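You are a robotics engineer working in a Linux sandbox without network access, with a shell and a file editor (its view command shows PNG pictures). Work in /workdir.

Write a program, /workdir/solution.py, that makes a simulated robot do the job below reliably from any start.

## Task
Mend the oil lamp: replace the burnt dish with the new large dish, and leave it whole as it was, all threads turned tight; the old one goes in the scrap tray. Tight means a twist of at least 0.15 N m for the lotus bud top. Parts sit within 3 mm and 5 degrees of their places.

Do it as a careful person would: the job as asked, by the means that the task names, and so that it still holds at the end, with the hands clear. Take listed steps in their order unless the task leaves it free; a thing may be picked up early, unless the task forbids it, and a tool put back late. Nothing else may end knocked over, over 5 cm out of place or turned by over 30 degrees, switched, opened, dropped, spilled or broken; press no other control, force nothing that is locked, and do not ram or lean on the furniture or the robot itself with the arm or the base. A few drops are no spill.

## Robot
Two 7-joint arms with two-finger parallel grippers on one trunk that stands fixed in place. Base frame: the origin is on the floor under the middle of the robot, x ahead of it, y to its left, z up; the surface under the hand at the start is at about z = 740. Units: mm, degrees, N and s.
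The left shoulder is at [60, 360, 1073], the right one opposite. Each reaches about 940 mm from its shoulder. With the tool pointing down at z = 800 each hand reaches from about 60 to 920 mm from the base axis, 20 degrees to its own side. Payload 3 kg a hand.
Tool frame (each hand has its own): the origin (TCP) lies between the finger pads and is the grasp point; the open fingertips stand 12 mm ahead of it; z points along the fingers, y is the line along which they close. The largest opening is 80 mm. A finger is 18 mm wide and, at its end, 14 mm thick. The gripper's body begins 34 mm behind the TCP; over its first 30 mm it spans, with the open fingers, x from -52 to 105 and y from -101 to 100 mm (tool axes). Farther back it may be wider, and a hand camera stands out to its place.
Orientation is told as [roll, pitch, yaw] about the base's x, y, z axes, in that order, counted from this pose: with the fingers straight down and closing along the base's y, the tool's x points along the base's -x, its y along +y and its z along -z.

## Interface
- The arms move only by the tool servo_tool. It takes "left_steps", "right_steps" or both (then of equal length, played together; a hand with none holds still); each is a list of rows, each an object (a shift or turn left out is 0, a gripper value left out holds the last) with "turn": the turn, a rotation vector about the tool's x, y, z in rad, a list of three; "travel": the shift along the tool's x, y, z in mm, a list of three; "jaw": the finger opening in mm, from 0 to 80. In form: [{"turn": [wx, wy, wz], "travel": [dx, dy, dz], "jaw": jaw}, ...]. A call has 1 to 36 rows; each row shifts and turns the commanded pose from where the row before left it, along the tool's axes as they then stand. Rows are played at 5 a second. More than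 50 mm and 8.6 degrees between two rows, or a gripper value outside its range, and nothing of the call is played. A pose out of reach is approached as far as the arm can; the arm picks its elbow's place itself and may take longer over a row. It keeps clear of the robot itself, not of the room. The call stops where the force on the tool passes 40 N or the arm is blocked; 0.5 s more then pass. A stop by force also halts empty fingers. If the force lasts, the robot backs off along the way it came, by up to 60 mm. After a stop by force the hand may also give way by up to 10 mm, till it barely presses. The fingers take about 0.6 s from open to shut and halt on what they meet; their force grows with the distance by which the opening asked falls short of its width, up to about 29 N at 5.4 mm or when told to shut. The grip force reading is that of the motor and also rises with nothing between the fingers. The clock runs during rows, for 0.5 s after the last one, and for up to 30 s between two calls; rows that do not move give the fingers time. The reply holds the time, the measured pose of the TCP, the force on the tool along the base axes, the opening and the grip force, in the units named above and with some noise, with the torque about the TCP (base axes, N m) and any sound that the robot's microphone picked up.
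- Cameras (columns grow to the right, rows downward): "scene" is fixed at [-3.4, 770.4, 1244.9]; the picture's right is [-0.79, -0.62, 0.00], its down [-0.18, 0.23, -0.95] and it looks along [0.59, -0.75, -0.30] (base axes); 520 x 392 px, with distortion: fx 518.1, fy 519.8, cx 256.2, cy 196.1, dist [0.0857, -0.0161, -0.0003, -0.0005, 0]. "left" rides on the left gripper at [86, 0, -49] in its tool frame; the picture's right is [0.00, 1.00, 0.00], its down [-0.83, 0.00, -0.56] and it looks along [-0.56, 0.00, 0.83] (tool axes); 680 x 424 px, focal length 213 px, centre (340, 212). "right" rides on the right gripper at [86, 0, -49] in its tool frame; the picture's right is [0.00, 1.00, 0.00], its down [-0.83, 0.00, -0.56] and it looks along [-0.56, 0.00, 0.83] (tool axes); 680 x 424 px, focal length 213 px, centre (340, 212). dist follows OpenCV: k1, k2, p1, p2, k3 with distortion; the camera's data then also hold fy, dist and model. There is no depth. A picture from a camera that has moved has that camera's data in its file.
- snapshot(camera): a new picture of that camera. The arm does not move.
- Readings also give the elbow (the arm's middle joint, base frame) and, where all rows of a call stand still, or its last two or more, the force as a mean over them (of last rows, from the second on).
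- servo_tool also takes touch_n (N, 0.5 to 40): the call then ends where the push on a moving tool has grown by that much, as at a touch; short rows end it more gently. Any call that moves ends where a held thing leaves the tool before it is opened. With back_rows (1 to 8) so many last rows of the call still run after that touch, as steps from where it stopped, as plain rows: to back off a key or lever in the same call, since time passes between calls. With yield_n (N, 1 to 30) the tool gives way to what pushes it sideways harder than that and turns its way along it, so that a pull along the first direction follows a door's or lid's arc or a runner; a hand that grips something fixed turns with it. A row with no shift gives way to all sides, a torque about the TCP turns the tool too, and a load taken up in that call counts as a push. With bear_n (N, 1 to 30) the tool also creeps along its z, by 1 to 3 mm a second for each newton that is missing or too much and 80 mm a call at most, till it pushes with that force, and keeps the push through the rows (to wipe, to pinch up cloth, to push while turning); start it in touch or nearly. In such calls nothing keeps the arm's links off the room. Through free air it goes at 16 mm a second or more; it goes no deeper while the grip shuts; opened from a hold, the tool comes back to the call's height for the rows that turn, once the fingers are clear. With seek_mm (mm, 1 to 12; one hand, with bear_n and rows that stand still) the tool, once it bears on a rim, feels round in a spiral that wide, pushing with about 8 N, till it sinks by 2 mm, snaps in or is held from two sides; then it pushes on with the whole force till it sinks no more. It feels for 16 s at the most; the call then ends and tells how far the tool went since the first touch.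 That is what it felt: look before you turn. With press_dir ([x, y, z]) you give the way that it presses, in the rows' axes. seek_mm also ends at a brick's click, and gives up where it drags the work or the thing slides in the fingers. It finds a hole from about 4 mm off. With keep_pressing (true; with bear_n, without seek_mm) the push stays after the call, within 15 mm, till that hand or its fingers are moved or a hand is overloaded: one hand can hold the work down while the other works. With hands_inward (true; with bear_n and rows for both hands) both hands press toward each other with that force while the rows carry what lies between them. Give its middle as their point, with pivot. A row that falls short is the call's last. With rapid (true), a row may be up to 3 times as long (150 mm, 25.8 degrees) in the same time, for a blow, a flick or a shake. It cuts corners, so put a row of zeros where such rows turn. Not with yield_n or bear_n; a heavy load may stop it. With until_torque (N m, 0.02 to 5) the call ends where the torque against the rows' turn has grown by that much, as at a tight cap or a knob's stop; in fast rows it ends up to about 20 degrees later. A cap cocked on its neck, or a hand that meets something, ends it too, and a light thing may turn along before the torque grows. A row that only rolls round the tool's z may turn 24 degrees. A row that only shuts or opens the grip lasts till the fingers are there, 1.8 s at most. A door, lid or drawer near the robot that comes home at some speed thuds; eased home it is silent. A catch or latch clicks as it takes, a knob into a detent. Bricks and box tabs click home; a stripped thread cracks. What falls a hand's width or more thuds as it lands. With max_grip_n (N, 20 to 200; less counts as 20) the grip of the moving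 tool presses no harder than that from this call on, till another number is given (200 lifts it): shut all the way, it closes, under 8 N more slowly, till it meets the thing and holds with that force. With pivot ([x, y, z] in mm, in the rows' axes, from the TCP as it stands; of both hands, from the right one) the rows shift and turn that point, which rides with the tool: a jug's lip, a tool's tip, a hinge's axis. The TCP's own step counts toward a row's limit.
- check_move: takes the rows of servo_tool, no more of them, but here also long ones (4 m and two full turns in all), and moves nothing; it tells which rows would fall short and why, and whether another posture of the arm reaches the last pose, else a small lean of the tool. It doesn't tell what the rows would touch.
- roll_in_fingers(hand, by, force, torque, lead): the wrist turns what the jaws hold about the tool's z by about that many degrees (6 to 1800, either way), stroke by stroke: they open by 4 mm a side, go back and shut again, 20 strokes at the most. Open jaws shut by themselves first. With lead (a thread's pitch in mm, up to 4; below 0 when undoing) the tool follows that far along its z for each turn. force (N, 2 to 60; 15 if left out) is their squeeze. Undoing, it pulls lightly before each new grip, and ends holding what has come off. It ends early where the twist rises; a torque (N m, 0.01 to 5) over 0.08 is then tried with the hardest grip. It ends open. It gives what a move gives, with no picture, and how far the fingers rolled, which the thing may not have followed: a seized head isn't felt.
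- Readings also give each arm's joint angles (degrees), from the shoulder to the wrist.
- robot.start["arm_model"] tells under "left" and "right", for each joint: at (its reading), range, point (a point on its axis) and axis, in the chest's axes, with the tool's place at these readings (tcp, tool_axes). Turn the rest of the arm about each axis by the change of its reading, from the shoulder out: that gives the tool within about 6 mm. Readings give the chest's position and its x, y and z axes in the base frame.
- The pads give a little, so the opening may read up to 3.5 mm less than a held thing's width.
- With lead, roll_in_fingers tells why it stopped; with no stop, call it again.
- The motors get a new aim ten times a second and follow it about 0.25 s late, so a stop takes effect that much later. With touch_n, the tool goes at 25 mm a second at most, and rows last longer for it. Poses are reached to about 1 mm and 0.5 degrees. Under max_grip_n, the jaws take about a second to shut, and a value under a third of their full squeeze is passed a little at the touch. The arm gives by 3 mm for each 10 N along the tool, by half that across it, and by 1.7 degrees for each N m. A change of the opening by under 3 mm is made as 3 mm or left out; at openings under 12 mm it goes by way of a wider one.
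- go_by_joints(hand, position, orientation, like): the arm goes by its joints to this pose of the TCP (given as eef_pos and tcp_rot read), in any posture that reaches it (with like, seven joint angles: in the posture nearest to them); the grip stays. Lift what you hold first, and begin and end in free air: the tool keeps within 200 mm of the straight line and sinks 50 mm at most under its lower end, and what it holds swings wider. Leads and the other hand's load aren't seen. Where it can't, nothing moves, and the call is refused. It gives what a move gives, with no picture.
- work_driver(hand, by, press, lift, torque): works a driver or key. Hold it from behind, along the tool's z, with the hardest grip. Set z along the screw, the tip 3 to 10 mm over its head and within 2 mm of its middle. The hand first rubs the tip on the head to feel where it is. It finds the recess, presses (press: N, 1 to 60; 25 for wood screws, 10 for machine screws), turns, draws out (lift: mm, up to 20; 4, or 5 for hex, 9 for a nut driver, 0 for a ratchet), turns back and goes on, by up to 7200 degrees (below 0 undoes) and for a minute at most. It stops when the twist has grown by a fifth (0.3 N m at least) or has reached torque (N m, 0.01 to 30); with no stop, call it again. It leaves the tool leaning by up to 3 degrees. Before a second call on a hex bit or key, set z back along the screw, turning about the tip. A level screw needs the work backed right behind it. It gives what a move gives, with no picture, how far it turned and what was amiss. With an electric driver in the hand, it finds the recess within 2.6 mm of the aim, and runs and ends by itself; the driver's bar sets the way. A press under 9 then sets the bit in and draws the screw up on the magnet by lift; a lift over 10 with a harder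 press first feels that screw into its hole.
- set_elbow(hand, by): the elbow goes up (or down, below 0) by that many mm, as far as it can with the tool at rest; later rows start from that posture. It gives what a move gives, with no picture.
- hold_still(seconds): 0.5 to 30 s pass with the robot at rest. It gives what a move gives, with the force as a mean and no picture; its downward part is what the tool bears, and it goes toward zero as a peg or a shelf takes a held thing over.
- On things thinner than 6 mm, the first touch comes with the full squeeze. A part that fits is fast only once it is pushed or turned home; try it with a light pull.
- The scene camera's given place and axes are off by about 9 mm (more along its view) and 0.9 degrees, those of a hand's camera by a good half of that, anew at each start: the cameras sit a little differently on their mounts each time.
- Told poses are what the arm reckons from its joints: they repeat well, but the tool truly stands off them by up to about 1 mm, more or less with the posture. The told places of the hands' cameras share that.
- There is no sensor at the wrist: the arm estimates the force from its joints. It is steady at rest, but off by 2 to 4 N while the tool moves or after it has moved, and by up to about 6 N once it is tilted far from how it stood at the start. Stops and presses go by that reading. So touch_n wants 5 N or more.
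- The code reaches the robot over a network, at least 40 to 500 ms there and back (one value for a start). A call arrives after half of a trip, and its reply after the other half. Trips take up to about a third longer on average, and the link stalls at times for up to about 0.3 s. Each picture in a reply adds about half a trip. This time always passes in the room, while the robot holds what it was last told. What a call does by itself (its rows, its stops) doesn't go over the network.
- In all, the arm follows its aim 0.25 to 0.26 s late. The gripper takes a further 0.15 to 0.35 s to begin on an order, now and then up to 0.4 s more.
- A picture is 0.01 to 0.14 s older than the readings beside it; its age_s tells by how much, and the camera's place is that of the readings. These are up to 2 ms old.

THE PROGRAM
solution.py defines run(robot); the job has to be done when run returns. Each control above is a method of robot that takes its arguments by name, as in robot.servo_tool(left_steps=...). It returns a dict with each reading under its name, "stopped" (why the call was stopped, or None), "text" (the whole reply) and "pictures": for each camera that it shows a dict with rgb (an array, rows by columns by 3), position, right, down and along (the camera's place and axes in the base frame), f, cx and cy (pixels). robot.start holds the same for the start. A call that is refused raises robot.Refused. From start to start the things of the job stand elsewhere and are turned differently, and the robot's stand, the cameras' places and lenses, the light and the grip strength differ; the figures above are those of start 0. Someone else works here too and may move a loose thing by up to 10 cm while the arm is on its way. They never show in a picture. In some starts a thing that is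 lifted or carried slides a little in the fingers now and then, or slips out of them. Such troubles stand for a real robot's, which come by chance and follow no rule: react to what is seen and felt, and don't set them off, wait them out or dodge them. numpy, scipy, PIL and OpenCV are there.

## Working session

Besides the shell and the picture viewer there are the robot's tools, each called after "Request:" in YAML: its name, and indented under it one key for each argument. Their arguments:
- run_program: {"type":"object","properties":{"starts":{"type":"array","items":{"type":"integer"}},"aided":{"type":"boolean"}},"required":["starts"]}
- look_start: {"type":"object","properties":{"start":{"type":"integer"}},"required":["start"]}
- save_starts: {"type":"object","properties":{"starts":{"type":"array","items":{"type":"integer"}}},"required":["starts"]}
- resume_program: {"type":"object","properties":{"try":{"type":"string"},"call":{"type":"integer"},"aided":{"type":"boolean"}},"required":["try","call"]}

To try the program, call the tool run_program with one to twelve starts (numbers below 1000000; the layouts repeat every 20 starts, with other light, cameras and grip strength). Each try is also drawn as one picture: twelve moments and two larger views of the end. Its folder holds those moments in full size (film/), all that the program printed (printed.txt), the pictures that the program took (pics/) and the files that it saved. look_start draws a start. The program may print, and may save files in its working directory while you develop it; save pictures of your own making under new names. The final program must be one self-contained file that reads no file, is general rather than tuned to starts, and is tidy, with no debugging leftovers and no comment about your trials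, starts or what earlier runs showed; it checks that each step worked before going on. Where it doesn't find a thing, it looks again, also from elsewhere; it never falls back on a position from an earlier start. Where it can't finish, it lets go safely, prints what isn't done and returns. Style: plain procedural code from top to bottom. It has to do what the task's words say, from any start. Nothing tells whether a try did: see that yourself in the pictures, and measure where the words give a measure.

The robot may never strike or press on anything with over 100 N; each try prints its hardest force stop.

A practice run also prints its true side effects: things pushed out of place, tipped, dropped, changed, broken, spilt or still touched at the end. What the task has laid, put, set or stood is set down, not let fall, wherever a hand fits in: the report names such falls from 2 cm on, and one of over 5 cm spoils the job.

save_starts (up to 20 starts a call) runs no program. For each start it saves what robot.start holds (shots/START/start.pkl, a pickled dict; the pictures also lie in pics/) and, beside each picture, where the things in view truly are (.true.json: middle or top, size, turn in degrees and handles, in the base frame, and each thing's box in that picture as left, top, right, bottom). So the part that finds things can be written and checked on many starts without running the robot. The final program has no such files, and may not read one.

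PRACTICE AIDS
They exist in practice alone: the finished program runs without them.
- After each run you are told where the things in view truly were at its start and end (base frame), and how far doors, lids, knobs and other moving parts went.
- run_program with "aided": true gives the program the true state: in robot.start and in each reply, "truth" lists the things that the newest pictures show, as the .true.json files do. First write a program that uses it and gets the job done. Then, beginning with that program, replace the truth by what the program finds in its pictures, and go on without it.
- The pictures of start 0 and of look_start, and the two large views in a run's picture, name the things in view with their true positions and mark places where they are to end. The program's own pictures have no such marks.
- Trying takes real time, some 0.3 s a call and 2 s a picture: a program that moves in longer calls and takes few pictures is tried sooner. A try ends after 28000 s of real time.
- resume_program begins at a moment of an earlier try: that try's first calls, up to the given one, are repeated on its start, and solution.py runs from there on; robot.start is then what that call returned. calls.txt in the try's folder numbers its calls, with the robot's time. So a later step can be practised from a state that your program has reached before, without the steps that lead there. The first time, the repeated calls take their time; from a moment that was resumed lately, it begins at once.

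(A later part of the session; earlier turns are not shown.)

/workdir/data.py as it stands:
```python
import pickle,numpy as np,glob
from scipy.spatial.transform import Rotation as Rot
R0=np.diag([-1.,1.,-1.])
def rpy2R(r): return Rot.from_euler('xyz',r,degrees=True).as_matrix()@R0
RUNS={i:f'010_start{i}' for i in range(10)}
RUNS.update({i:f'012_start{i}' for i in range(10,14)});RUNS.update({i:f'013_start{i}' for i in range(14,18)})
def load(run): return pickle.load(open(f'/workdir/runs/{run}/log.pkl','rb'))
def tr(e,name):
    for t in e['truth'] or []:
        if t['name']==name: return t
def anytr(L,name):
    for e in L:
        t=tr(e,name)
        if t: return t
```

```bash
cd /workdir && cat src/a_vision.py
```

```text
"""Mends the oil lamp with the left hand, guided by the camera on that hand.

The top is unscrewed, the parts over the burnt dish are laid aside, the burnt dish goes in the
scrap tray, the new dish and the other parts go back on the rod, and the top is turned tight.
Lengths are in mm and angles in degrees. A pose is a pair (place, axes) in the base frame.
"""
import itertools
import math

import cv2
import numpy as np
from scipy.optimize import least_squares
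from scipy.spatial.transform import Rotation as Rot

TABLE = 740.0
TRAVEL_HEIGHT = 965.0
SHOULDER = np.array([60.0, 360.0])
UP = np.array([0.0, 0.0, 1.0])
ROUND = np.linspace(0, 2 * np.pi, 60, endpoint=False)
CELL = 4
GRID = np.stack(np.meshgrid(np.arange(120.0, 1080, CELL), np.arange(-480.0, 720, CELL), indexing="ij"), axis=2)

# Shapes: colour class, profile as (height, radius), and a five-lobed rim as (height, radius by harmonics).
BRASS, RED, BLACK, STEEL = (255, 0, 0), (0, 255, 0), (0, 0, 255), (0, 0, 0)
SHAPES = {
    "foot": (BRASS, [(0, 55), (4, 55), (8, 51), (20, 37), (32, 20), (38, 13)], None),
    "rod": (STEEL, [(0, 3), (142, 3)], None),
    "stem": (BRASS, [(0, 12), (7, 12), (8, 10), (17, 16), (27, 10), (31, 12)], None),
    "burnt": (BLACK, [(0, 14), (3, 30), (9, 44), (9, 12), (28, 12)], (10, 55, 5.95, 2.4, 0.45)),
    "large": (BRASS, [(0, 14), (3, 30), (9, 44), (9, 12), (28, 12)], (10, 55, 5.95, 2.4, 0.45)),
    "spool": (BRASS, [(0, 12), (4, 12), (8, 8), (13, 12), (18, 8), (22, 12), (26, 12)], None),
    "small": (BRASS, [(0, 12), (3, 20), (9, 30), (9, 12), (28, 12)], (11, 36.75, 3.95, 1.7, 0.35)),
    "bead": (RED, [(0, 6.5), (2, 10.5), (5, 13.5), (9, 14.4), (13, 13.5), (16, 10.5), (18, 6.5)], None),
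    "top": (BRASS, [(0, 9.8), (3, 10.4), (6, 7), (9, 8.5), (12, 11.4), (15, 12.9), (18, 13.4), (22, 12.3),
                    (26, 9.7), (31, 5.9), (40, 0.6)], None),
    "tray": (RED, [(0, 82.5), (30, 82.5)], None),
}
RADIUS = {name: sum(rim[1:]) if rim else max(r for _, r in profile) for name, (_, profile, rim) in SHAPES.items()}
HEIGHT = {name: profile[-1][0] for name, (_, profile, _) in SHAPES.items()}
RADIUS["lamp"] = RADIUS["large"]
SEATS = {"foot": 0, "rod": 38, "stem": 38, "burnt": 69, "large": 69, "spool": 97, "small": 123, "bead": 151, "top": 169}
# Grips: height of the tool over the part's base, width between the pads, lean of the hand.
# Leaning lets the rod pass between the gripper's body and its camera.
GRIPS = {"top": (18.5, 26.6, 0), "bead": (13, 27.4, 0), "small": (29, 23, 40), "spool": (17, 23, 40),
         "burnt": (27, 23, 40), "large": (24, 23, 40)}
# How far a part is tipped when it has fallen over.
TIPPED = {"top": 79, "bead": 90, "spool": 90}
DISHES = ("burnt", "large", "small")
WHOLE = ["foot", "rod", "stem", "large", "spool", "small", "bead", "top"]
ROD_END, THREAD, PITCH, PLATE, TRAY_FLOOR = 180, 6.0, 1.0, 9, 4
TIGHT, TWIST_PER_DEGREE = 0.15, 0.0033
SLIDE, SLIDE_AND_SPIN = np.eye(6)[:2], np.eye(6)[[0, 1, 5]]
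SEEN, SURE = 0.33, 0.45
PATIENCE = 10

ARM, EYE, MAP, THINGS, ON_ROD, LOST, STRAYS = {}, {}, {}, {}, {}, {}, set()


class Stuck(Exception):
    """The job cannot go on."""


class Mishap(Exception):
    """A step went wrong and may be tried again."""


def spin(degrees):
    return Rot.from_euler("z", degrees, degrees=True).as_matrix()


def yaw_of(axes):
    return math.degrees(math.atan2(-axes[0, 1], axes[1, 1]))


def tilt_of(axes):
    return math.degrees(math.acos(np.clip(axes[2, 2], -1, 1)))


def at(place, height):
    return np.array([place[0], place[1], height], float)


def apart(place, other):
    return np.linalg.norm(place[..., :2] - other[:2], axis=-1)


def disc(radius):
    return cv2.getStructuringElement(cv2.MORPH_ELLIPSE, (2 * round(radius / CELL) + 1,) * 2)


def cells(layer, points):
    index = np.clip(np.round((points[..., :2] - GRID[0, 0]) / CELL).astype(int), 0, np.subtract(layer.shape, 1))
    return layer[index[..., 0], index[..., 1]]


# ---------------------------------------------------------------- pictures

def told_camera(picture):
    return np.array(picture["position"], float), np.column_stack([picture["right"], picture["down"], picture["along"]])


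def centre_of(picture):
    return np.array([picture["cx"], picture["cy"]]) - 0.5


def true_camera(picture):
    place, axes = told_camera(picture)
    return {"at": place + axes @ EYE["shift"], "axes": axes @ EYE["turn"], "f": picture["f"], "centre": centre_of(picture)}


def project(view, points):
    local = (points - view["at"]) @ view["axes"]
    return view["f"] * local[..., :2] / np.maximum(local[..., 2:], 5) + view["centre"]


def chroma(rgb):
    logs = np.log(cv2.GaussianBlur(rgb.astype(np.float32), (0, 0), 0.7) + 8)
    return logs[..., 0] - logs[..., 1], logs[..., 1] - logs[..., 2], np.exp(logs).mean(axis=2) - 8


def finger_pads(pictures):
    """The pixels of the two dark fingertips, which alone stay dark in all pictures."""
    brightest = np.max([picture["rgb"].mean(axis=2) for picture in pictures], axis=0).astype(np.float32)
    pads = []
    for left in (170, 390):
        window = cv2.resize(brightest[255:365, left:left + 120], None, fx=4, fy=4, interpolation=cv2.INTER_CUBIC)
        dark, usual = np.percentile(window, [5, 50])
        mask = cv2.morphologyEx((window < dark + 0.38 * (usual - dark)).astype(np.uint8), cv2.MORPH_OPEN, np.ones((9, 9)))
        _, _, stats, middles = cv2.connectedComponentsWithStats(mask)
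        pads.append((middles[1 + np.argmax(stats[1:, 4])] + 0.5) / 4 - 0.5 + (left, 255))
    return np.array(pads)


def shared_features(pictures):
    """Rows of (picture, other picture, pixel, other pixel) for features seen twice."""
    mask = np.full(pictures[0]["rgb"].shape[:2], 255, np.uint8)
    mask[370:] = mask[265:, 110:280] = mask[265:, 400:570] = 0
    sift = cv2.SIFT_create(contrastThreshold=0.012, enable_precise_upscale=True)
    found = [sift.detectAndCompute(cv2.cvtColor(picture["rgb"], cv2.COLOR_RGB2GRAY), mask) for picture in pictures]
    return np.array([(i, j, *found[i][0][best.queryIdx].pt, *found[j][0][best.trainIdx].pt)
                     for i, j in itertools.combinations(range(len(pictures)), 2)
                     for best, second in cv2.BFMatcher().knnMatch(found[i][1], found[j][1], k=2)
                     if best.distance < 0.75 * second.distance])


def calibrate(pictures):
    """Finds how the camera truly sits on its mount, and the colour of the table in its pictures."""
    focal, centre = pictures[0]["f"], centre_of(pictures[0])
    places, axes = (np.array(part) for part in zip(*map(told_camera, pictures)))
    features = shared_features(pictures)

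    def ray_misses(error, rows):
        i, j = rows[:, :2].astype(int).T
        origins, frames = places + axes @ error[:3], axes @ Rot.from_rotvec(error[3:], degrees=True).as_matrix()
        a, b = (np.einsum("nij,nj->ni", frames[k], np.column_stack([(pixels - centre) / focal, np.ones(len(rows))]))
                for k, pixels in ((i, rows[:, 2:4]), (j, rows[:, 4:])))
        base = origins[j] - origins[i]
        lines = [np.einsum("nji,nj->ni", frames[k], np.cross(base, ray))[:, :2] for k, ray in ((i, b), (j, a))]
        return focal * (a * np.cross(base, b)).sum(axis=1) / np.linalg.norm(np.hstack(lines), axis=1)

    rough = np.zeros(6)
    for gate, scale in ((12, 2), (3, 0.5), (1.2, 0.3)):
        good = features[np.abs(ray_misses(rough, features)) < gate]
        rough = least_squares(lambda e: np.r_[ray_misses(e, good), e[:3] / 30, e[3:] / 3], rough, loss="soft_l1", f_scale=scale).x
    pads, (mount, mount_axes) = finger_pads(pictures), EYE["mount"]

    def pad_misses(error):
        camera = {"at": mount + mount_axes @ error[:3], "f": focal, "centre": centre,
                  "axes": mount_axes @ Rot.from_rotvec(error[3:], degrees=True).as_matrix()}
        pixels = project(camera, np.array([[1.8, -44.5, 1.7], [1.8, 44.5, 1.7]]))
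        return np.r_[(pixels - pads).ravel() / 0.1, (error - rough) / [2, 2, 2, 0.1, 0.1, 0.1]]

    error = least_squares(pad_misses, rough).x
    EYE.update(shift=error[:3], turn=Rot.from_rotvec(error[3:], degrees=True).as_matrix())
    ahead = np.array([(x, y, TABLE) for x in range(420, 700, 5) for y in range(-100, 350, 5)])
    samples = []
    for picture in pictures:
        pixels = project(true_camera(picture), ahead).astype(int)
        pixels = pixels[((pixels >= 0) & (pixels < (2 * centre[0], 265))).all(axis=1)]
        samples.append(np.dstack(chroma(picture["rgb"]))[pixels[:, 1], pixels[:, 0]])
    EYE["wood"] = np.median(np.vstack(samples), axis=0)


def make_view(picture, gap):
    """Sorts the pixels into brass, red and black, into wood and paper, and masks the hand."""
    view = true_camera(picture)
    a, b, light = chroma(picture["rgb"])
    a0, b0, light0 = EYE["wood"]
    for width in (0.07, 0.04):
        near = np.hypot(a - a0, 0.6 * (b - b0)) < width
        if near.sum() > 5000:
            a0, b0, light0 = np.median(a[near]), np.median(b[near]), np.median(light[near])
    a, b, light = a - a0, b - b0, light / light0
    grey = np.clip(-(0.21 * a + 0.33 * b) / 0.08, 0, 1)
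    red = np.clip((a - 0.1) / 0.4, 0, 1)
    near_black = cv2.dilate(cv2.blur(grey * (light < 0.55) * (1 - red), (3, 3)), np.ones((7, 7)))
    black = np.clip((0.85 - light) / 0.5, 0, 1) * near_black * (1 - red)
    brass = np.clip((0.6 * b - a - 0.02) / 0.07, 0, 1) * np.clip(2 - 2 * grey + (light > 1.7), 0, 1) * (1 - black)
    view["colours"] = np.dstack([brass * np.clip(light / 0.15 - 1, 0, 1), red, black]).astype(np.float32)
    view["ground"] = np.dstack([(np.abs(0.6 * b - a) < 0.05) & (grey < 0.6), (grey > 0.9) & (light > 1.05)]).astype(np.float32)
    place, axes = told_camera(picture)
    tool_axes = axes @ EYE["mount"][1].T
    view["tool"] = place - tool_axes @ EYE["mount"][0], tool_axes
    blocks = [[(x * w, side * (gap / 2 + y), z) for x in (-1, 1)
               for w, y, z in ((9.5, -1, 13), (9.5, 14, 13), (9.5, -1, -10), (12, 4, -40), (12, 34, -40))] for side in (-1, 1)]
    blocks.append([(x, y, z) for x, z in ((-18, -36), (19, -36), (32, -55)) for y in (-101, 101)])
    view["seen"] = np.ones(a.shape, np.uint8)
    return masked(view, [project(view, view["tool"][0] + block @ tool_axes.T) for block in blocks], 2)


def masked(view, polygons, margin):
    clear = np.ones_like(view["seen"])
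    for points in polygons:
        cv2.fillConvexPoly(clear, cv2.convexHull(points.round().astype(np.int32)), 0)
    return dict(view, seen=view["seen"] * cv2.erode(clear, np.ones((2 * margin + 1,) * 2, np.uint8), borderValue=0))


# ---------------------------------------------------------------- fitting shapes to pictures

def stack_of(name):
    return list(ON_ROD.items()) if name == "lamp" else [(name, 0)]


def pose_of(name):
    if name in ON_ROD:
        place, axes = THINGS["lamp"]
        return place + ON_ROD[name] * UP, axes
    return THINGS[name]


def seat_of(name):
    """How high a part's base is when it is put on the rod; the top then rests on the start of its thread."""
    return SEATS[name] + THREAD * (name == "top")


def outlines(view, name, place, axes):
    """The thing's picture as polygons, each as (height of its part, colour, pixels)."""
    polygons = []
    for part, lift in stack_of(name):
        colour, profile, rim = SHAPES[part]
        z, r = np.array(profile, float).T[:, :, None]
        if part == "tray":
            r = r / np.maximum(np.abs(np.cos(ROUND)), np.abs(np.sin(ROUND)))
        rings = np.stack([r * np.cos(ROUND), r * np.sin(ROUND), z + lift + 0 * ROUND], axis=2)
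        rings = project(view, place + rings @ axes.T).astype(np.float32)
        shapes = [cv2.convexHull(rings[i:i + 2].reshape(-1, 2))[:, 0] for i in range(len(rings) - 1)]
        if rim:
            r = sum(c * np.cos(5 * k * ROUND) for k, c in enumerate(rim[1:]))
            edge = np.column_stack([r * np.cos(ROUND), r * np.sin(ROUND), rim[0] + lift + 0 * ROUND])
            shapes.append(project(view, place + edge @ axes.T))
        polygons += [(place[2] + lift, colour, pixels) for pixels in shapes]
    return polygons


def frame_of(view, polygons, margin):
    points = np.vstack([pixels for _, _, pixels in polygons])
    size = view["seen"].shape[::-1]
    low = np.clip(points.min(axis=0) - margin, 0, np.subtract(size, 8)).astype(int)
    high = np.clip(points.max(axis=0) + margin, low + 8, size).astype(int)
    return np.s_[low[1]:high[1], low[0]:high[0]]


def draw(polygons, frame):
    rows, cols = frame
    canvas = np.zeros((3 * (rows.stop - rows.start), 3 * (cols.stop - cols.start), 3), np.uint8)
    for _, colour, pixels in sorted(polygons, key=lambda polygon: polygon[0]):
        fine = ((pixels - (cols.start, rows.start)) * 3 + 1) * 16
        cv2.fillPoly(canvas, [fine.round().astype(np.int32)], colour, shift=4)
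    return cv2.resize(canvas, None, fx=1 / 3, fy=1 / 3, interpolation=cv2.INTER_AREA).astype(np.float32) / 255


def edges(image, seen, blur):
    weight = seen.astype(np.float32)
    fine, coarse = (cv2.GaussianBlur(image * weight[..., None], (0, 0), s) / (cv2.GaussianBlur(weight, (0, 0), s)[..., None] + 1e-3)
                    for s in (blur, 2.5 * blur))
    return (fine - coarse)[seen > 0].ravel()


def shifted(place, axes, twist):
    return place + twist[:3], Rot.from_rotvec(twist[3:], degrees=True).as_matrix() @ axes


def fit(views, name, pose, freedoms, blurs=(4, 2, 1)):
    """Moves the pose along its freedoms till the thing, drawn among the other things, matches the views.

    Returns the pose and the share of the thing's drawn edges that the views show.
    """
    backdrops = [[polygon for other in THINGS if other != name for polygon in outlines(view, other, *THINGS[other])]
                 for view in views]
    pixel = min(np.linalg.norm(view["at"] - pose[0]) / view["f"] for view in views)
    for blur in np.divide(blurs, min(pixel, 1)):
        frames = [frame_of(view, outlines(view, name, *pose), 5 * blur + 3) for view in views]

        def drawn(twist, others=True):
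            own = [[] if twist is None else outlines(view, name, *shifted(*pose, twist)) for view in views]
            return np.concatenate([edges(draw(backdrop * others + polygons, frame), view["seen"][frame], blur)
                                   for view, frame, backdrop, polygons in zip(views, frames, backdrops, own)])

        seen = np.concatenate([edges(view["colours"][frame], view["seen"][frame], blur) for view, frame in zip(views, frames)])
        step = 0.7 * blur * pixel
        for rounds_left in range(4, -1, -1):
            model = drawn(np.zeros(6))
            gain = max(model @ seen / (model @ model + 1e-6), 0.3)
            if not rounds_left or not len(freedoms):
                break
            slopes = np.column_stack([(drawn(step * way) - drawn(-step * way)) / 2 for way in freedoms])
            change = np.linalg.solve(slopes.T @ slopes + 1e-3 * np.eye(len(freedoms)), slopes.T @ (seen / gain - model))
            pose = shifted(*pose, step * np.clip(change, -3, 3) @ freedoms)
            if np.abs(change).max() < 0.1:
                break
    backdrop, alone = drawn(None), drawn(np.zeros(6), False)
    own = drawn(np.zeros(6)) - backdrop
    return pose, float(own @ (seen - gain * backdrop) / (max(own @ own, 0.3 * alone @ alone) + 0.3))


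def score_of(found):
    return found[1]


def from_above(views, layer, height):
    """The mean of one layer of the views over the level plane at this height."""
    total, count = 0, 0
    for view in views:
        pixels = project(view, np.dstack([GRID, np.full(GRID.shape[:2], height)])).astype(np.float32)
        seen = cv2.remap(view["seen"], pixels, None, cv2.INTER_NEAREST)[..., None].astype(np.float32)
        total, count = total + seen * cv2.remap(view[layer], pixels, None, cv2.INTER_LINEAR), count + seen
    return total / np.maximum(count, 1)


def map_table(views):
    """Maps the table top, the room on its bare wood, and the leaflets that lean at its back."""
    wood, paper = np.moveaxis(from_above(views, "ground", TABLE), 2, 0)
    bare = cv2.morphologyEx((cv2.blur(wood, (3, 3)) > 0.45).astype(np.uint8), cv2.MORPH_OPEN, disc(8))
    _, labels, stats, _ = cv2.connectedComponentsWithStats(bare)
    bare = (labels == 1 + np.argmax(stats[1:, 4])).astype(np.uint8)
    top = cv2.fillConvexPoly(np.zeros_like(bare), cv2.convexHull(cv2.findNonZero(bare)), 1)
    white = cv2.morphologyEx((paper > 0.6).astype(np.uint8), cv2.MORPH_OPEN, disc(4))
    white = cv2.morphologyEx(cv2.morphologyEx(white, cv2.MORPH_CLOSE, disc(20)), cv2.MORPH_OPEN, disc(16))
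    white *= cv2.dilate(top, disc(20)) * (GRID[..., 0] > np.median(GRID[bare > 0][:, 0]))
    sheets = np.zeros_like(bare)
    for outline in cv2.findContours(white, cv2.RETR_EXTERNAL, cv2.CHAIN_APPROX_SIMPLE)[0]:
        if cv2.contourArea(outline) * CELL ** 2 > 5000:
            cv2.fillConvexPoly(sheets, cv2.convexHull(outline), 1)
    depth = CELL * np.cumsum(np.maximum.accumulate(sheets, axis=0), axis=0)
    MAP["wall"] = np.where(depth > 0, TABLE + np.minimum(20 + 2 * depth, 280), 0).astype(np.float32)
    MAP["table"] = top * (depth == 0)
    MAP["room"], MAP["inside"] = (CELL * cv2.distanceTransform(area, cv2.DIST_L2, 5) for area in (bare, top))


def freedoms_of(name, axes):
    return SLIDE if name in TIPPED and tilt_of(axes) < 10 or name == "lamp" and len(ON_ROD) < 4 else SLIDE_AND_SPIN


def middle_of(name, pose):
    return pose[0] + HEIGHT.get(name, 0) / 2 * pose[1][:, 2]


def lowest_point(name, axes):
    """How far a part with these axes reaches down, counted up from the middle of its base."""
    _, profile, rim = SHAPES[name]
    return min(z * axes[2, 2] - r * math.hypot(*axes[:2, 2]) for z, r in profile + ([rim[:2]] if rim else []))


def resting(name, spot, tilt, yaw):
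    """The pose of a part that rests with its middle over this spot, tipped and turned by so much."""
    axes = spin(yaw) @ Rot.from_euler("y", tilt, degrees=True).as_matrix()
    return at(spot - HEIGHT[name] / 2 * axes[:, 2], spot[2] - lowest_point(name, axes)), axes


def blobs(views, name, level):
    """How much each cell looks like the middle of this part on this level."""
    radius = RADIUS[name]
    layer = from_above(views, "colours", level + 0.45 * HEIGHT[name])[..., np.argmax(SHAPES[name][0])]
    core, edge, rim = (disc(r).astype(np.float32) for r in (0.85 * radius, 1.1 * radius + 4, 1.1 * radius + 24))
    ring = (cv2.filter2D(layer, -1, rim) - cv2.filter2D(layer, -1, edge)) / (rim.sum() - edge.sum())
    return cv2.filter2D(layer, -1, core / core.sum()) - ring


def nearest_views(views, place):
    showing = [view for view in views if (np.abs(project(view, place) - view["centre"]) < 0.92 * view["centre"]).all()]
    return sorted(showing, key=lambda view: np.linalg.norm(view["at"] - place))[:3]


def likely_spots(name, views):
    """The middles of the likeliest blobs for this thing on the table, apart from other known things."""
    marks = [(part, TABLE + lift) for part, lift in stack_of(name) if name != "lamp" or RADIUS[part] > 30]
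    likely = np.mean([blobs(views, *mark) for mark in marks], axis=0) * MAP["table"] * (MAP["inside"] > 0.6 * RADIUS[name])
    for other, pose in THINGS.items():
        if other != name and ("tray" not in (name, other) or "lamp" in (name, other)):
            likely[apart(GRID, middle_of(other, pose)) < 0.8 * RADIUS[other] + 4] = 0
    spots = []
    while len(spots) < 4 and likely.max() > 0.08:
        spots.append(at(GRID[np.unravel_index(likely.argmax(), likely.shape)], TABLE))
        likely[apart(GRID, spots[-1]) < RADIUS[name] + 10] = 0
    return spots


def ranked_fits(name, views, poses, freedoms=None, blurs=(4, 2, 1)):
    """Fits each of the poses to the views nearest to it; the best comes first."""
    fits = [fit(nearest_views(views, place), name, (place, axes), freedoms_of(name, axes) if freedoms is None else freedoms, blurs)
            for place, axes in poses if nearest_views(views, place)]
    return sorted(fits, key=score_of, reverse=True) + [(None, 0.0)]


def in_tray(place, margin=0):
    return "tray" in THINGS and np.abs(THINGS["tray"][1].T @ (place - THINGS["tray"][0]))[:2].max() < RADIUS["tray"] - margin


def search(name, views):
    """The best fit for a thing on the table. A small part may also lie tipped, or in a dish."""
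    spots = [spot + TRAY_FLOOR * (name in GRIPS and in_tray(spot)) * UP for spot in likely_spots(name, views)]
    yaws = (0, 30, 60) if name == "tray" else (0, 24, 48) if len(freedoms_of(name, np.eye(3))) > 2 else (0,)
    poses = [(spot, spin(yaw)) for spot in spots for yaw in yaws]
    if name in TIPPED:
        spots += [pose_of(dish)[0] + PLATE * UP + radius * spin(angle)[:, 0]
                  for dish in DISHES if dish in ON_ROD or dish in THINGS
                  for radius in range(24, int(RADIUS[dish]) - 15, 14) for angle in range(0, 360, 30)]
        turns = [(0, 0)] + [(TIPPED[name], yaw) for yaw in range(0, 360 if name == "top" else 180, 30)]
        rough = ranked_fits(name, views, [resting(name, spot, *turn) for spot in spots for turn in turns], [], (4,))
        poses += [pose for pose, score in rough[:8] if score > 0.1]
    return ranked_fits(name, views, poses)[0]


def locate(name, views):
    """Fits the thing where it was last seen, else searches for it. Tells whether it was found."""
    pose, score = ranked_fits(name, views, [THINGS[name]] if name in THINGS else [])[0]
    if score < SURE:
        pose, score = max((pose, score), search(name, views), key=score_of)
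    if score > SEEN:
        THINGS[name] = pose
    return score > SEEN
```

```bash
cd /workdir && cat mock.py
```

```text
import sys,pickle,math,json,glob,time,numpy as np,cv2,importlib.util
from scipy.spatial.transform import Rotation as Rot
import data,kin
spec=importlib.util.spec_from_file_location('sol','/workdir/solution.py');M=importlib.util.module_from_spec(spec);spec.loader.exec_module(M)
_mv=M.make_view;_cal=M.calibrate;_map=M.map_table
apart=M.apart
class Mock:
    mock = 1
    class Refused(Exception): pass
    def __init__(s,lay,seed=0,events=()):
        s.rng=np.random.default_rng(seed);s.events=list(events)
        s.L=L=data.load(data.RUNS[lay]);s.V=[e for e in L if e['cam']=='left' and e['tag'] in('start','survey')][:6]
        S=s.V[0]['S'];s.p=np.array(S['left_eef_pos']);s.R=data.rpy2R(S['left_tcp_rot']);s.q=np.radians(S['left_joint angles']);s.S=S
        c,C=M.told_camera(s.V[0]['pic']);s.mount=(s.R.T@(c-s.p),s.R.T@C)
        g=lambda n:data.anytr(L,n)
        s.T={'lamp':(M.at(g('oil lamp foot')['centre'],740),M.spin(g('oil lamp foot')['yaw']-90)),'tray':(M.at(g('scrap')['top'],740),M.spin(g('scrap')['yaw']))}
        t=g('large dish');a=np.radians(t['yaw']-90);s.T['large']=(M.at(np.array(t['centre'][:2])-5.9*np.array([np.cos(a),np.sin(a)]),740),M.spin(t['yaw']-90))
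        s.rod={n:h for n,h in M.SEATS.items() if n!='large'};s.yaw={}
        s.gap=80.;s.held=None;s.t=0;s.n=0;s.thread=0.;s.worst=(99,);s.minm=(99,)
        s.start=dict(s.reply(),pictures={'left':s.V[0]['pic']})
        def cal(p):
            _cal([e['pic'] for e in s.V]);s.sv=[_mv(e['pic'],80) for e in s.V];M.EYE.update(shift=np.zeros(3),turn=np.eye(3))
        M.calibrate=cal;M.map_table=lambda v:_map(s.sv)
        def mv(pic,gap):
            v=_mv(pic,gap)
            if 'mock' in pic:
                P=[]
                for st,pose in pic['mock']: P+=M.outlines(v,st[0][0],*pose)
                v['colours']=0.7*M.draw(P,np.s_[0:424,0:680])
            return v
        M.make_view=mv
    def reply(s,stopped=None):
        r=Rot.from_matrix(s.R@np.diag([-1,1,-1])).as_euler('xyz',degrees=True)
        tw=np.clip((-s.thread)*0.0035,0,0.3) if s.held=='top' and 'top' in s.rod else 0
        return dict(clock=s.t,left_eef_pos=s.p.round(1).tolist(),left_tcp_rot=r.round(1).tolist(),left_finger_gap=s.gap,left_grasp_force=30 if s.held else 0,left_wrist_force=[0,0,0],left_wrist_torque=[0,0,tw+s.rng.normal()*.012],right_eef_pos=s.S['right_eef_pos'],right_tcp_rot=s.S['right_tcp_rot'],stopped=stopped,text='')
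    def pose(s,n):
        if n==s.held and n not in s.rod: return s.p+s.R@s.hold[0],s.R@s.hold[1]
        if n in s.rod: return s.T['lamp'][0]+M.UP*s.rod[n],s.yaw.get(n,s.T['lamp'][1])
        return s.T[n]
    def snapshot(s,camera):
        s.t+=.3;C=s.R@s.mount[1];pic=dict(s.V[0]['pic'],position=s.p+s.R@s.mount[0],right=C[:,0],down=C[:,1],along=C[:,2])
        names=[n for n in s.T if n!='lamp']+list(s.rod)+([s.held] if s.held and s.held not in s.rod else [])
        pic['mock']=sorted([([(n,0)],s.pose(n)) for n in names],key=lambda x:x[1][0][2]-(x[0][0][0]=='tray'))
        return dict(pictures={'left':pic},stopped=None,text='')
    def hold_still(s,seconds): s.t+=seconds+.2;return s.reply()
    def check_move(s,left_steps):
        s.t+=.2;p,R,q=s.p.copy(),s.R.copy(),s.q.copy()
        for r in left_steps:
            p=p+R@r['travel'];R=R@Rot.from_rotvec(r['turn']).as_matrix();q,err,m,_=kin.ik(q,p,R,14)
            if err>3: return {'text':f'left hand would fall short: row j{m.argmin()+1}','left hand would fall short':'row 1'}
        return {'text':'ok'}
    def support(s):
        pl,ax=s.pose(s.held);d=np.linalg.norm((pl-s.T['lamp'][0])[:2])
        if d<3: return pl[2]-740-(175 if s.held=='top' else M.SEATS[s.held])
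        low=min((pl+ax@[r*math.cos(a),r*math.sin(a),z])[2] for z,r in M.SHAPES[s.held][1] for a in M.ROUND[::3])
        return low-(744 if np.abs(s.T['tray'][1].T@(pl-s.T['tray'][0]))[:2].max()<70 else 740)
    def release(s):
        n=s.held
        if n not in s.rod:
            pl,ax=s.pose(n);h=s.support()
            if h>3: print('   fall',n,round(h))
            if h>20 and not (apart(pl,s.T['lamp'][0])<3 and (pl[2]<920 or s.rng.random()<.3)):
                spot=M.at(pl+s.rng.normal(size=3)*15,740);tip=0 if n in('small','large','burnt') or s.rng.random()<.4 else M.TIPPED[n]
                if apart(pl,s.T['lamp'][0])<75:
                    dishes=[d for d in('small','burnt','large') if d in s.rod];u=M.spin(s.rng.uniform(0,360))[:,0]
                    if dishes and n in('top','bead','spool') and s.rng.random()<.7:
                        d=s.rng.choice(dishes);spot=s.T['lamp'][0]+(s.rod[d]+9)*M.UP+u*(25 if d=='small' else s.rng.uniform(25,38))
                    else: spot=s.T['lamp'][0]+u*(M.RADIUS[n]+s.rng.uniform(60,120))
                s.T[n]=M.resting(n,spot,tip,s.rng.uniform(0,360));print('   ->',(spot-s.T['lamp'][0]).round(),tip);s.held=None;return
            if np.linalg.norm((pl-s.T['lamp'][0])[:2])<3: s.rod[n]=175 if n=='top' else M.SEATS[n];s.yaw[n]=M.spin(M.yaw_of(ax))
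            else: s.T[n]=(M.at(pl,744 if np.abs(s.T['tray'][1].T@(pl-s.T['tray'][0]))[:2].max()<70 else 740),M.spin(M.yaw_of(ax))) if abs(ax[2,2])>.85 else M.resting(n,M.at(pl,740),M.TIPPED[n],math.degrees(math.atan2(ax[1,2],ax[0,2])))
        s.held=None
    def clearance(s):
        P=s.p+M.HAND@s.R.T
        for n in list(s.T):
            pl,ax=s.T[n]
            for part,lift in (s.rod.items() if n=='lamp' else [(n,0)]):
                if np.linalg.norm((s.p-pl)[:2])<8 and n!='tray': continue
                loc=(P-pl)@ax
                d=np.abs(np.abs(loc[:,:2]).max(1)-82)-2 if n=='tray' else np.linalg.norm(loc[:,:2],axis=1)-M.RADIUS[part]
                c=np.maximum(d,loc[:,2]-lift-M.HEIGHT[part]).min()
                if c<s.worst[0]: s.worst=(round(c,1),part,s.p.round().tolist())
    def servo_tool(s,left_steps=None,right_steps=None,touch_n=None,until_torque=None,**k):
        s.t+=.7;s.n+=1
        if right_steps: s.t+=3;return s.reply()
        assert 1<=len(left_steps)<=36
        for r in left_steps:
            for e in list(s.events):
                out=e(s)
                if out: s.events.remove(e)
                if out=='slip': return s.reply('the held thing left the tool; the commanded pose is now the measured one')
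            tr=np.array(r.get('travel',[0,0,0.]));tu=np.array(r.get('turn',[0,0,0.]));s.t+=.2 if not touch_n else np.linalg.norm(tr)/25
            assert np.linalg.norm(tr)<=50 and np.degrees(np.linalg.norm(tu))<=(8.6 if tr.any() or tu[:2].any() else 24),r
            if 'jaw' in r:
                s.t+=.6
                if r['jaw']>0:
                    if s.held: s.release()
                    s.gap=r['jaw']
                else:
                    s.gap=0
                    for n in M.GRIPS:
                        if n in s.rod or n in s.T:
                            pl,ax=s.pose(n);d=s.R.T@(pl+ax[:,2]*M.GRIPS[n][0]-s.p)
                            if np.linalg.norm(d)<9.5:
                                s.held=n;s.gap=M.GRIPS[n][1];s.hold=(s.R.T@(pl-s.p)-[0,d[1],0],s.R.T@ax);s.T.pop(n,None)
                                if n!='top' or s.thread>2160: s.rod.pop(n,None)
                                break
            if s.held=='top' and 'top' in s.rod:
                s.thread=max(s.thread-np.degrees(tu[2]),-80);s.rod['top']=169+np.clip(s.thread,0,2160)/360
                if touch_n and (s.R@tr)[2]>0:
                    if s.thread<2160: return s.reply("as much as was asked; row's line")
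                    s.hold=(s.R.T@(s.pose('top')[0]-s.p),s.hold[1]);del s.rod['top']
            elif s.held=='top' and tu[2]>0.05 and not tr.any() and s.support()<1: s.rod['top']=175;s.thread=2160-np.degrees(tu[2])
            s.p=s.p+s.R@tr;s.R=s.R@Rot.from_rotvec(tu).as_matrix()
            s.q,err,m,_=kin.ik(s.q,s.p,s.R,8,k=.15) if tr.any() or tu.any() else (s.q,0,np.array([99]),0)
            if m.min()<s.minm[0]: s.minm=(round(m.min()),int(m.argmin())+1,s.p.round().tolist())
            if err>5: print('   short',round(err),s.p.round(),'j',m.argmin()+1,'b',round(M.bearing((s.p,s.R))))
            s.clearance()
            if s.held and s.held not in s.rod:
                h=s.support()
                if h<0 and touch_n: s.p=s.p-h*M.UP;return s.reply("as much as was asked; row's line")
                if h<-2: print('   rammed',s.held,round(h))
        return s.reply()
    def verdict(s):
        ok=list(s.rod)==['foot','rod','stem','large','spool','small','bead','top'] and s.thread<-45 and np.abs(s.T['tray'][1].T@(s.T['burnt'][0]-s.T['tray'][0]))[:2].max()<20
        return ok,[round((M.yaw_of(s.yaw[n])-M.yaw_of(s.T['lamp'][1])+36)%72-36,1) for n in('large','small') if n in s.yaw],round(s.t),s.n,s.worst,s.minm
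if __name__=='__main__':
    import os;os.makedirs(f'/tmp/m{sys.argv[1]}',exist_ok=True);os.chdir(f'/tmp/m{sys.argv[1]}')
    for lay in map(int,sys.argv[1:]):
        t0=time.time();r=Mock(lay%20,lay);r.start['left_eef_pos'][0]+=lay//20*.01;M.run(r);os.system(f'cp out.txt /tmp/out{lay}.txt');print(lay,*r.verdict(),'cpu',round(time.time()-t0))
```

```bash
cd /workdir && for n in 3 12; do echo == $n; grep -vE "locate|hold|feel|twist" /tmp/out$n.txt | cut -c1-170 | tail -25; done
```

```text
== 3
 368.2   check left hand would fall short: row j6
 368.2   choose None
 368.2 set_down RAISED the hand finds no way to bring the top to the table
 368.2 put_on_rod RAISED the hand finds no way to bring the top to the table
 368.2   check left hand would fall short: row j6
 368.2   check left hand would fall short: row j6
 368.2   check left hand would fall short: row j6
 368.2   check left hand would fall short: row j6
 368.2   check left hand would fall short: row j6
 368.2   check left hand would fall short: row j6
 368.2   check left hand would fall short: row j6
 368.2   check left hand would fall short: row j6
 368.2   choose None
 368.2 set_down RAISED the hand finds no way to bring the top to the table
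 368.2 put_on_rod RAISED the hand finds no way to bring the top to the table
 368.2   check left hand would fall short: row j6
 368.2   check left hand would fall short: row j6
 368.2   check left hand would fall short: row j6
 368.2   check left hand would fall short: row j6
 368.2   check left hand would fall short: row j6
 368.2   check left hand would fall short: row j6
 368.2   check left hand would fall short: row j6
 368.2   check left hand would fall short: row j6
 368.2   choose None
 368.2 set_down RAISED the hand finds no way to bring the top to the table
== 12
 199.4   check left hand would fall short: row j7
 199.4   check left hand would fall short: row j7
 199.4   check left hand would fall short: row j7
 199.4   choose None
 199.4 set_down RAISED the hand finds no way to bring the bead to the table
 199.4   check left hand would fall short: row j7
 199.4   check left hand would fall short: row j7
 199.4   check left hand would fall short: row j7
 199.4   check left hand would fall short: row j7
 199.4   check left hand would fall short: row j7
 199.4   check left hand would fall short: row j7
 199.4   check left hand would fall short: row j7
 199.4   check left hand would fall short: row j7
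 199.4   choose None
 199.4 set_down RAISED the hand finds no way to bring the bead to the table
 199.4   check left hand would fall short: row j7
 199.4   check left hand would fall short: row j7
 199.4   check left hand would fall short: row j7
 199.4   check left hand would fall short: row j7
 199.4   check left hand would fall short: row j7
 199.4   check left hand would fall short: row j7
 199.4   check left hand would fall short: row j7
 199.4   check left hand would fall short: row j7
 199.4   choose None
 199.4 set_down RAISED the hand finds no way to bring the bead to the table
```

```bash
cd /workdir && for n in 8 5; do echo == $n; grep -vE "hold|feel|twist|locate lamp" /tmp/out$n.txt | cut -c1-150 | tail -32; done
```

```text
== 8
 125.9   fallen top 3 s0.69 [455.1 228.9 827.8] yaw -176.5 []
 125.9 found top False call 70
 125.9   choose None
 125.9   choose None
 125.9 take RAISED the hand has no room to take the bead
 125.9   choose None
 125.9   choose None
 125.9 take RAISED the hand has no room to take the bead
 125.9   choose None
 125.9   choose None
 125.9 take RAISED the hand has no room to take the bead
 125.9   choose None
 125.9   choose None
 125.9 take RAISED the hand has no room to take the bead
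 125.9   choose None
 125.9   choose None
 125.9 take RAISED the hand has no room to take the bead
 125.9   choose None
 125.9   choose None
 125.9 take RAISED the hand has no room to take the bead
 125.9   choose None
 125.9   choose None
 125.9 take RAISED the hand has no room to take the bead
 125.9   choose None
 125.9   choose None
 125.9 take RAISED the hand has no room to take the bead
 125.9   choose None
 125.9   choose None
 125.9 take RAISED the hand has no room to take the bead
 125.9   choose None
 125.9   choose None
 125.9 take RAISED the hand has no room to take the bead
== 5
 517.2   choose [567.3, 270.9, 755.7] b156 l-25
 524.4   fallen bead 1 s0.44 [567.5 270.8 740. ] yaw -0.0 []
 524.4   locate bead True s0.00 [567.5 270.7 740. ] yaw -0.0
 530.5   fallen bead 1 s0.00 None []
 530.5   locate bead False s0.00 
 538.1   locate bead True s0.64 [567.3 270.9 740. ] yaw -0.0
 538.1   choose [567.3, 270.9, 755.7] b156 l-25
 545.3   fallen bead 1 s0.44 [555.4 276.1 754.4] yaw -23.3 []
 545.3   locate bead True s0.44 [555.4 276.1 754.4] yaw -23.3
 545.3   choose [567.4, 270.9, 755.8] b167 l-28
 547.9   fallen bead 1 s0.47 [567.5 270.6 740. ] yaw -0.0 []
 547.9   locate bead True s0.47 [567.5 270.6 740. ] yaw -0.0
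 547.9 take RAISED the bead does not stay where it is seen
 547.9   choose [567.5, 270.6, 755.7] b156 l-25
 547.9   choose [567.5, 270.6, 755.7] b156 l-25
 550.7   fallen bead 1 s0.45 [567.5 270.8 740. ] yaw -0.0 []
 550.7   locate bead True s0.00 [567.5 270.8 740. ] yaw -0.0
 556.8   fallen bead 1 s0.00 None []
 556.8   locate bead False s0.00 
 564.4   locate bead True s0.63 [567.4 270.8 740. ] yaw -0.0
 564.4   choose [567.4, 270.8, 755.7] b156 l-25
 571.6   fallen bead 1 s0.45 [555.7 276.4 754.4] yaw -25.2 []
 571.6   locate bead True s0.45 [555.7 276.4 754.4] yaw -25.2
 571.6   choose [567.5, 270.8, 755.8] b165 l-28
 574.2   fallen bead 1 s0.45 [555.1 275.4 754.4] yaw -21.3 []
 574.2   locate bead True s0.45 [555.1 275.4 754.4] yaw -21.3
 580.3   fallen bead 1 s0.04 [704. 216. 740.] yaw -0.0 []
 580.3   locate bead False s0.00 
 587.7   locate bead True s0.54 [566.6 281.8 754.4] yaw -83.1
 587.7   choose None
 587.7 take RAISED the hand has no room to take the bead
 587.7   choose None
```

```bash
cd /workdir && for n in 3 12; do echo == $n; grep -vE "locate lamp|hold|feel|twist" /tmp/out$n.txt | uniq -c | cut -c5-170 | grep -B12 -m1 "choose None"; done; cat kin.py
```

```text
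== 3
  1  341.0   locate top True s0.70 [540. 220. 740.] yaw -40.0
  1  342.8 took top call 220
  1  342.8   choose [687.0, 270.0, 933.5] b248 l0
  1  342.8   STOP injected slip
  1  347.0 put_on_rod RAISED injected slip
  1  355.1   fallen top 3 s0.69 [513.6 210.  749.8] yaw -22.7 []
  1  355.1 found top False call 228
  2  355.1   choose [530.3, 203.0, 755.8] b176 l-28
  1  362.5   locate top True s0.70 [513.6 210.  749.8] yaw -22.7
  1  366.4   locate top True s0.70 [513.6 210.  749.8] yaw -22.7
  1  368.2 took top call 236
  8  368.2   check left hand would fall short: row j6
  1  368.2   choose None
== 12
  1   16.0   fallen large 6 s0.44 [ 588.  -152.4  740. ] yaw 1.7 []
  1   16.0   locate large True s0.44 [ 588.  -152.4  740. ] yaw 1.7
  1   16.0   choose [592.2, -34.5, 927.5] b247 l0
  1  116.0 took top call 62
  1  116.0   choose [440.0, 0.0, 758.3] b242 l0
  1  127.0   locate top True s0.69 [440.   0. 740.] yaw -40.0
  1  127.0 LAID top table call 71
  1  127.0   choose [592.0, -35.0, 904.0] b247 l0
  1  136.5   STOP injected slip
  1  140.9 take RAISED injected slip
  1  148.2   fallen bead 3 s0.69 [613.3 -42.  832.4] yaw -17.4 []
  1  148.2 found bead False call 85
  1  148.2   choose None
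from data import *
import math
AM=pickle.load(open('/workdir/shots/0/start.pkl','rb'))['arm_model']['left']
AX=np.array(AM['axis']);AX/=np.linalg.norm(AX,axis=1)[:,None];PT=np.array(AM['point'])+[0,0,1073];Q0=np.radians(AM['at']);LIM=np.radians(AM['range'])
TCP=np.array(AM['tcp'])+[0,0,1073];TA=np.array(AM['tool_axes']).T
def rodr(a,t):
    K=np.array([[0,-a[2],a[1]],[a[2],0,-a[0]],[-a[1],a[0],0]]);return np.eye(3)+math.sin(t)*K+(1-math.cos(t))*K@K
def fk(q):
    R=np.eye(3);t=np.zeros(3);P=[];A=[]
    for i in range(7):
        P.append(R@PT[i]+t);A.append(R@AX[i]);Ri=rodr(AX[i],q[i]-Q0[i]);t=t+R@(PT[i]-Ri@PT[i]);R=R@Ri
    return R@TCP+t,R@TA,np.array(P),np.array(A)
def tilted(az,th):
    a,t=np.radians([az,th]); u=np.array([np.cos(a),np.sin(a),0]); up=np.array([0,0,1.])
    z=u*np.sin(t)-up*np.cos(t); x=u*np.cos(t)+up*np.sin(t)
    return np.column_stack([x,np.cross(z,x),z])
def ik(q,p,R,n=40,k=0.3):
    q=q.copy()
    for it in range(n):
        pp,RR,P,A=fk(q)
        e=np.r_[(p-pp)/300,Rot.from_matrix(R@RR.T).as_rotvec()]
        J=np.vstack([np.cross(A,pp-P).T/300,A.T])
        Ji=J.T@np.linalg.inv(J@J.T+1e-3*np.eye(6))
        g=np.zeros(7);g[2]=-q[2]*0.3
        lo=q-LIM[:,0];hi=LIM[:,1]-q
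        g+=np.clip(0.35-lo,0,None)*2-np.clip(0.35-hi,0,None)*2
        dq=Ji@e+(np.eye(7)-np.linalg.pinv(J)@J)@g*k*(it<n-5)
        q=np.clip(q+dq*min(1,0.3/np.abs(dq).max()),LIM[:,0],LIM[:,1])
    pp,RR,P,A=fk(q)
    err=np.linalg.norm(p-pp)+100*np.linalg.norm(Rot.from_matrix(R@RR.T).as_rotvec())
    return q,err,np.degrees(np.minimum(q-LIM[:,0],LIM[:,1]-q)),P
if __name__=='__main__':
    for p in [(380,130,831),(380,130,960),(542,201,831),(687,270,831),(592,-35,831),(371,-100,770),(371,-200,770),(521,-100,770),(577,-20,766),(706,-85,766),(592,-196,766),(450,330,760)]:
        p=np.array(p,float);rho=math.degrees(math.atan2(p[1]-360,p[0]-60));o=[]
        for az in (-60,-40,-20,0,20,40,60,90,220,240,260,280,300,320):
            q=np.radians([-rho,10,0,120,0,50,np.clip(az-180-rho,-200,110)])
            q,*_=ik(q,p+[0,0,100],tilted(az,0),15);q,*_=ik(q,p+[0,0,60],tilted(az,20),10)
            q,err,m,P=ik(q,p,tilted(az,40))
            o.append(f'{az}:'+('--' if err>2 else f'{m.min():.0f}(j{m.argmin()+1},{np.degrees(q[2]):.0f})'))
        print(p,int(rho),' '.join(o))
```

```bash
cd /workdir && grep -vE "locate lamp|hold|feel|twist" /tmp/out12.txt | uniq -c | cut -c5-170 | sed -n 14,45p; python -c "
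import kin,numpy as np
print(np.degrees(kin.LIM))"; cat runs/017_start104/out.txt | tail -30 | cut -c1-200
```

```text
  1  140.9 take RAISED injected slip
  1  148.2   fallen bead 3 s0.69 [613.3 -42.  832.4] yaw -17.4 []
  1  148.2 found bead False call 85
  1  148.2   choose None
  1  148.2   choose [592.0, -35.0, 892.0] b44 l40
  1  166.5 took small call 94
  1  166.5   choose [560.0, 140.0, 769.0] b278 l40
  1  185.7   locate small True s0.70 [560. 140. 740.] yaw -120.0
  1  185.7 LAID small table call 104
  2  185.7   choose [625.7, -45.9, 833.4] b198 l20
  1  192.7   locate bead True s0.69 [613.4 -42.1 832.4] yaw -18.1
  1  197.6   locate bead True s0.70 [613.4 -42.  832.4] yaw -18.8
  1  199.4 took bead call 112
  8  199.4   check left hand would fall short: row j7
  1  199.4   choose None
  1  199.4 set_down RAISED the hand finds no way to bring the bead to the table
  8  199.4   check left hand would fall short: row j7
  1  199.4   choose None
  1  199.4 set_down RAISED the hand finds no way to bring the bead to the table
  8  199.4   check left hand would fall short: row j7
  1  199.4   choose None
  1  199.4 set_down RAISED the hand finds no way to bring the bead to the table
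  8  199.4   check left hand would fall short: row j7
  1  199.4   choose None
  1  199.4 set_down RAISED the hand finds no way to bring the bead to the table
  8  199.4   check left hand would fall short: row j7
  1  199.4   choose None
  1  199.4 set_down RAISED the hand finds no way to bring the bead to the table
  8  199.4   check left hand would fall short: row j7
  1  199.4   choose None
  1  199.4 set_down RAISED the hand finds no way to bring the bead to the table
  8  199.4   check left hand would fall short: row j7
[[-164.  164.]
 [ -99.   99.]
 [-164.  164.]
 [   6.  174.]
 [-164.  164.]
 [ -33.  179.]
 [-209.  119.]]
 186.0   locate lamp True s0.33 err [0.3, 0.2, -0.0] yaw 0.4 tilt 0.0/0
 186.0   STOP stopped in row 10 (left hand): the force on the tool passed its limit at 44 N (the readings are from after the stop); the commanded pose is now the measured one
 190.4 take RAISED stopped in row 10 (left hand): the force on the tool passed its limit at 44 N (the reading
 190.4   choose [446.3, 161.2, 854.0] b275 l40
 192.1   locate lamp False s0.00 
 196.3   locate lamp True s0.39 err [0.5, -2.3, -0.0] yaw 0.4 tilt 0.0/0
 196.3   choose [446.5, 158.7, 854.0] b275 l40
 200.0   locate lamp True s0.35 err [0.5, 0.4, -0.0] yaw 0.4 tilt 0.0/0
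 200.0   STOP stopped in row 10 (left hand): the force on the tool passed its limit at 61 N (the readings are from after the stop); the commanded pose is now the measured one
 204.8 take RAISED stopped in row 10 (left hand): the force on the tool passed its limit at 61 N (the reading
 204.8   choose [446.5, 161.4, 854.0] b275 l40
 206.5   locate lamp True s0.35 err [0.5, 0.4, -0.0] yaw 0.5 tilt 0.0/0
 206.5   STOP stopped in row 10 (left hand): the force on the tool passed its limit at 58 N (the readings are from after the stop); the commanded pose is now the measured one
 211.2 take RAISED stopped in row 10 (left hand): the force on the tool passed its limit at 58 N (the reading
 211.2   choose [446.5, 161.4, 854.0] b275 l40
 212.9   locate lamp True s0.35 err [0.8, 0.3, -0.0] yaw 0.7 tilt 0.0/0
 212.9   STOP stopped in row 10 (left hand): the force on the tool passed its limit at 42 N (the readings are from after the stop); the commanded pose is now the measured one
 217.5 take RAISED stopped in row 10 (left hand): the force on the tool passed its limit at 42 N (the reading
 217.5   choose [446.8, 161.3, 854.0] b275 l40
 219.3   locate lamp True s0.34 err [0.5, 0.1, -0.0] yaw 0.6 tilt 0.0/0
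 219.3   STOP stopped in row 10 (left hand): the force on the tool passed its limit at 44 N (the readings are from after the stop); the commanded pose is now the measured one
 223.8 take RAISED stopped in row 10 (left hand): the force on the tool passed its limit at 44 N (the reading
 223.8   choose [446.5, 161.1, 854.0] b275 l40
 225.5   locate lamp True s0.35 err [0.7, 0.4, -0.0] yaw 0.7 tilt 0.0/0
 225.5   STOP stopped in row 10 (left hand): the force on the tool passed its limit at 45 N (the readings are from after the stop); the commanded pose is now the measured one
 230.0 take RAISED stopped in row 10 (left hand): the force on the tool passed its limit at 45 N (the reading
 230.0   choose [446.7, 161.4, 854.0] b275 l40
 231.7   locate lamp True s0.35 err [0.7, 0.4, -0.0] yaw 0.6 tilt 0.0/0
 231.7   STOP stopped in row 10 (left hand): the force on the tool passed its limit at 44 N (the readings are from after the stop); the commanded pose is now the measured one
 236.3 take RAISED stopped in row 10 (left hand): the force on the tool passed its limit at 44 N (the reading
```

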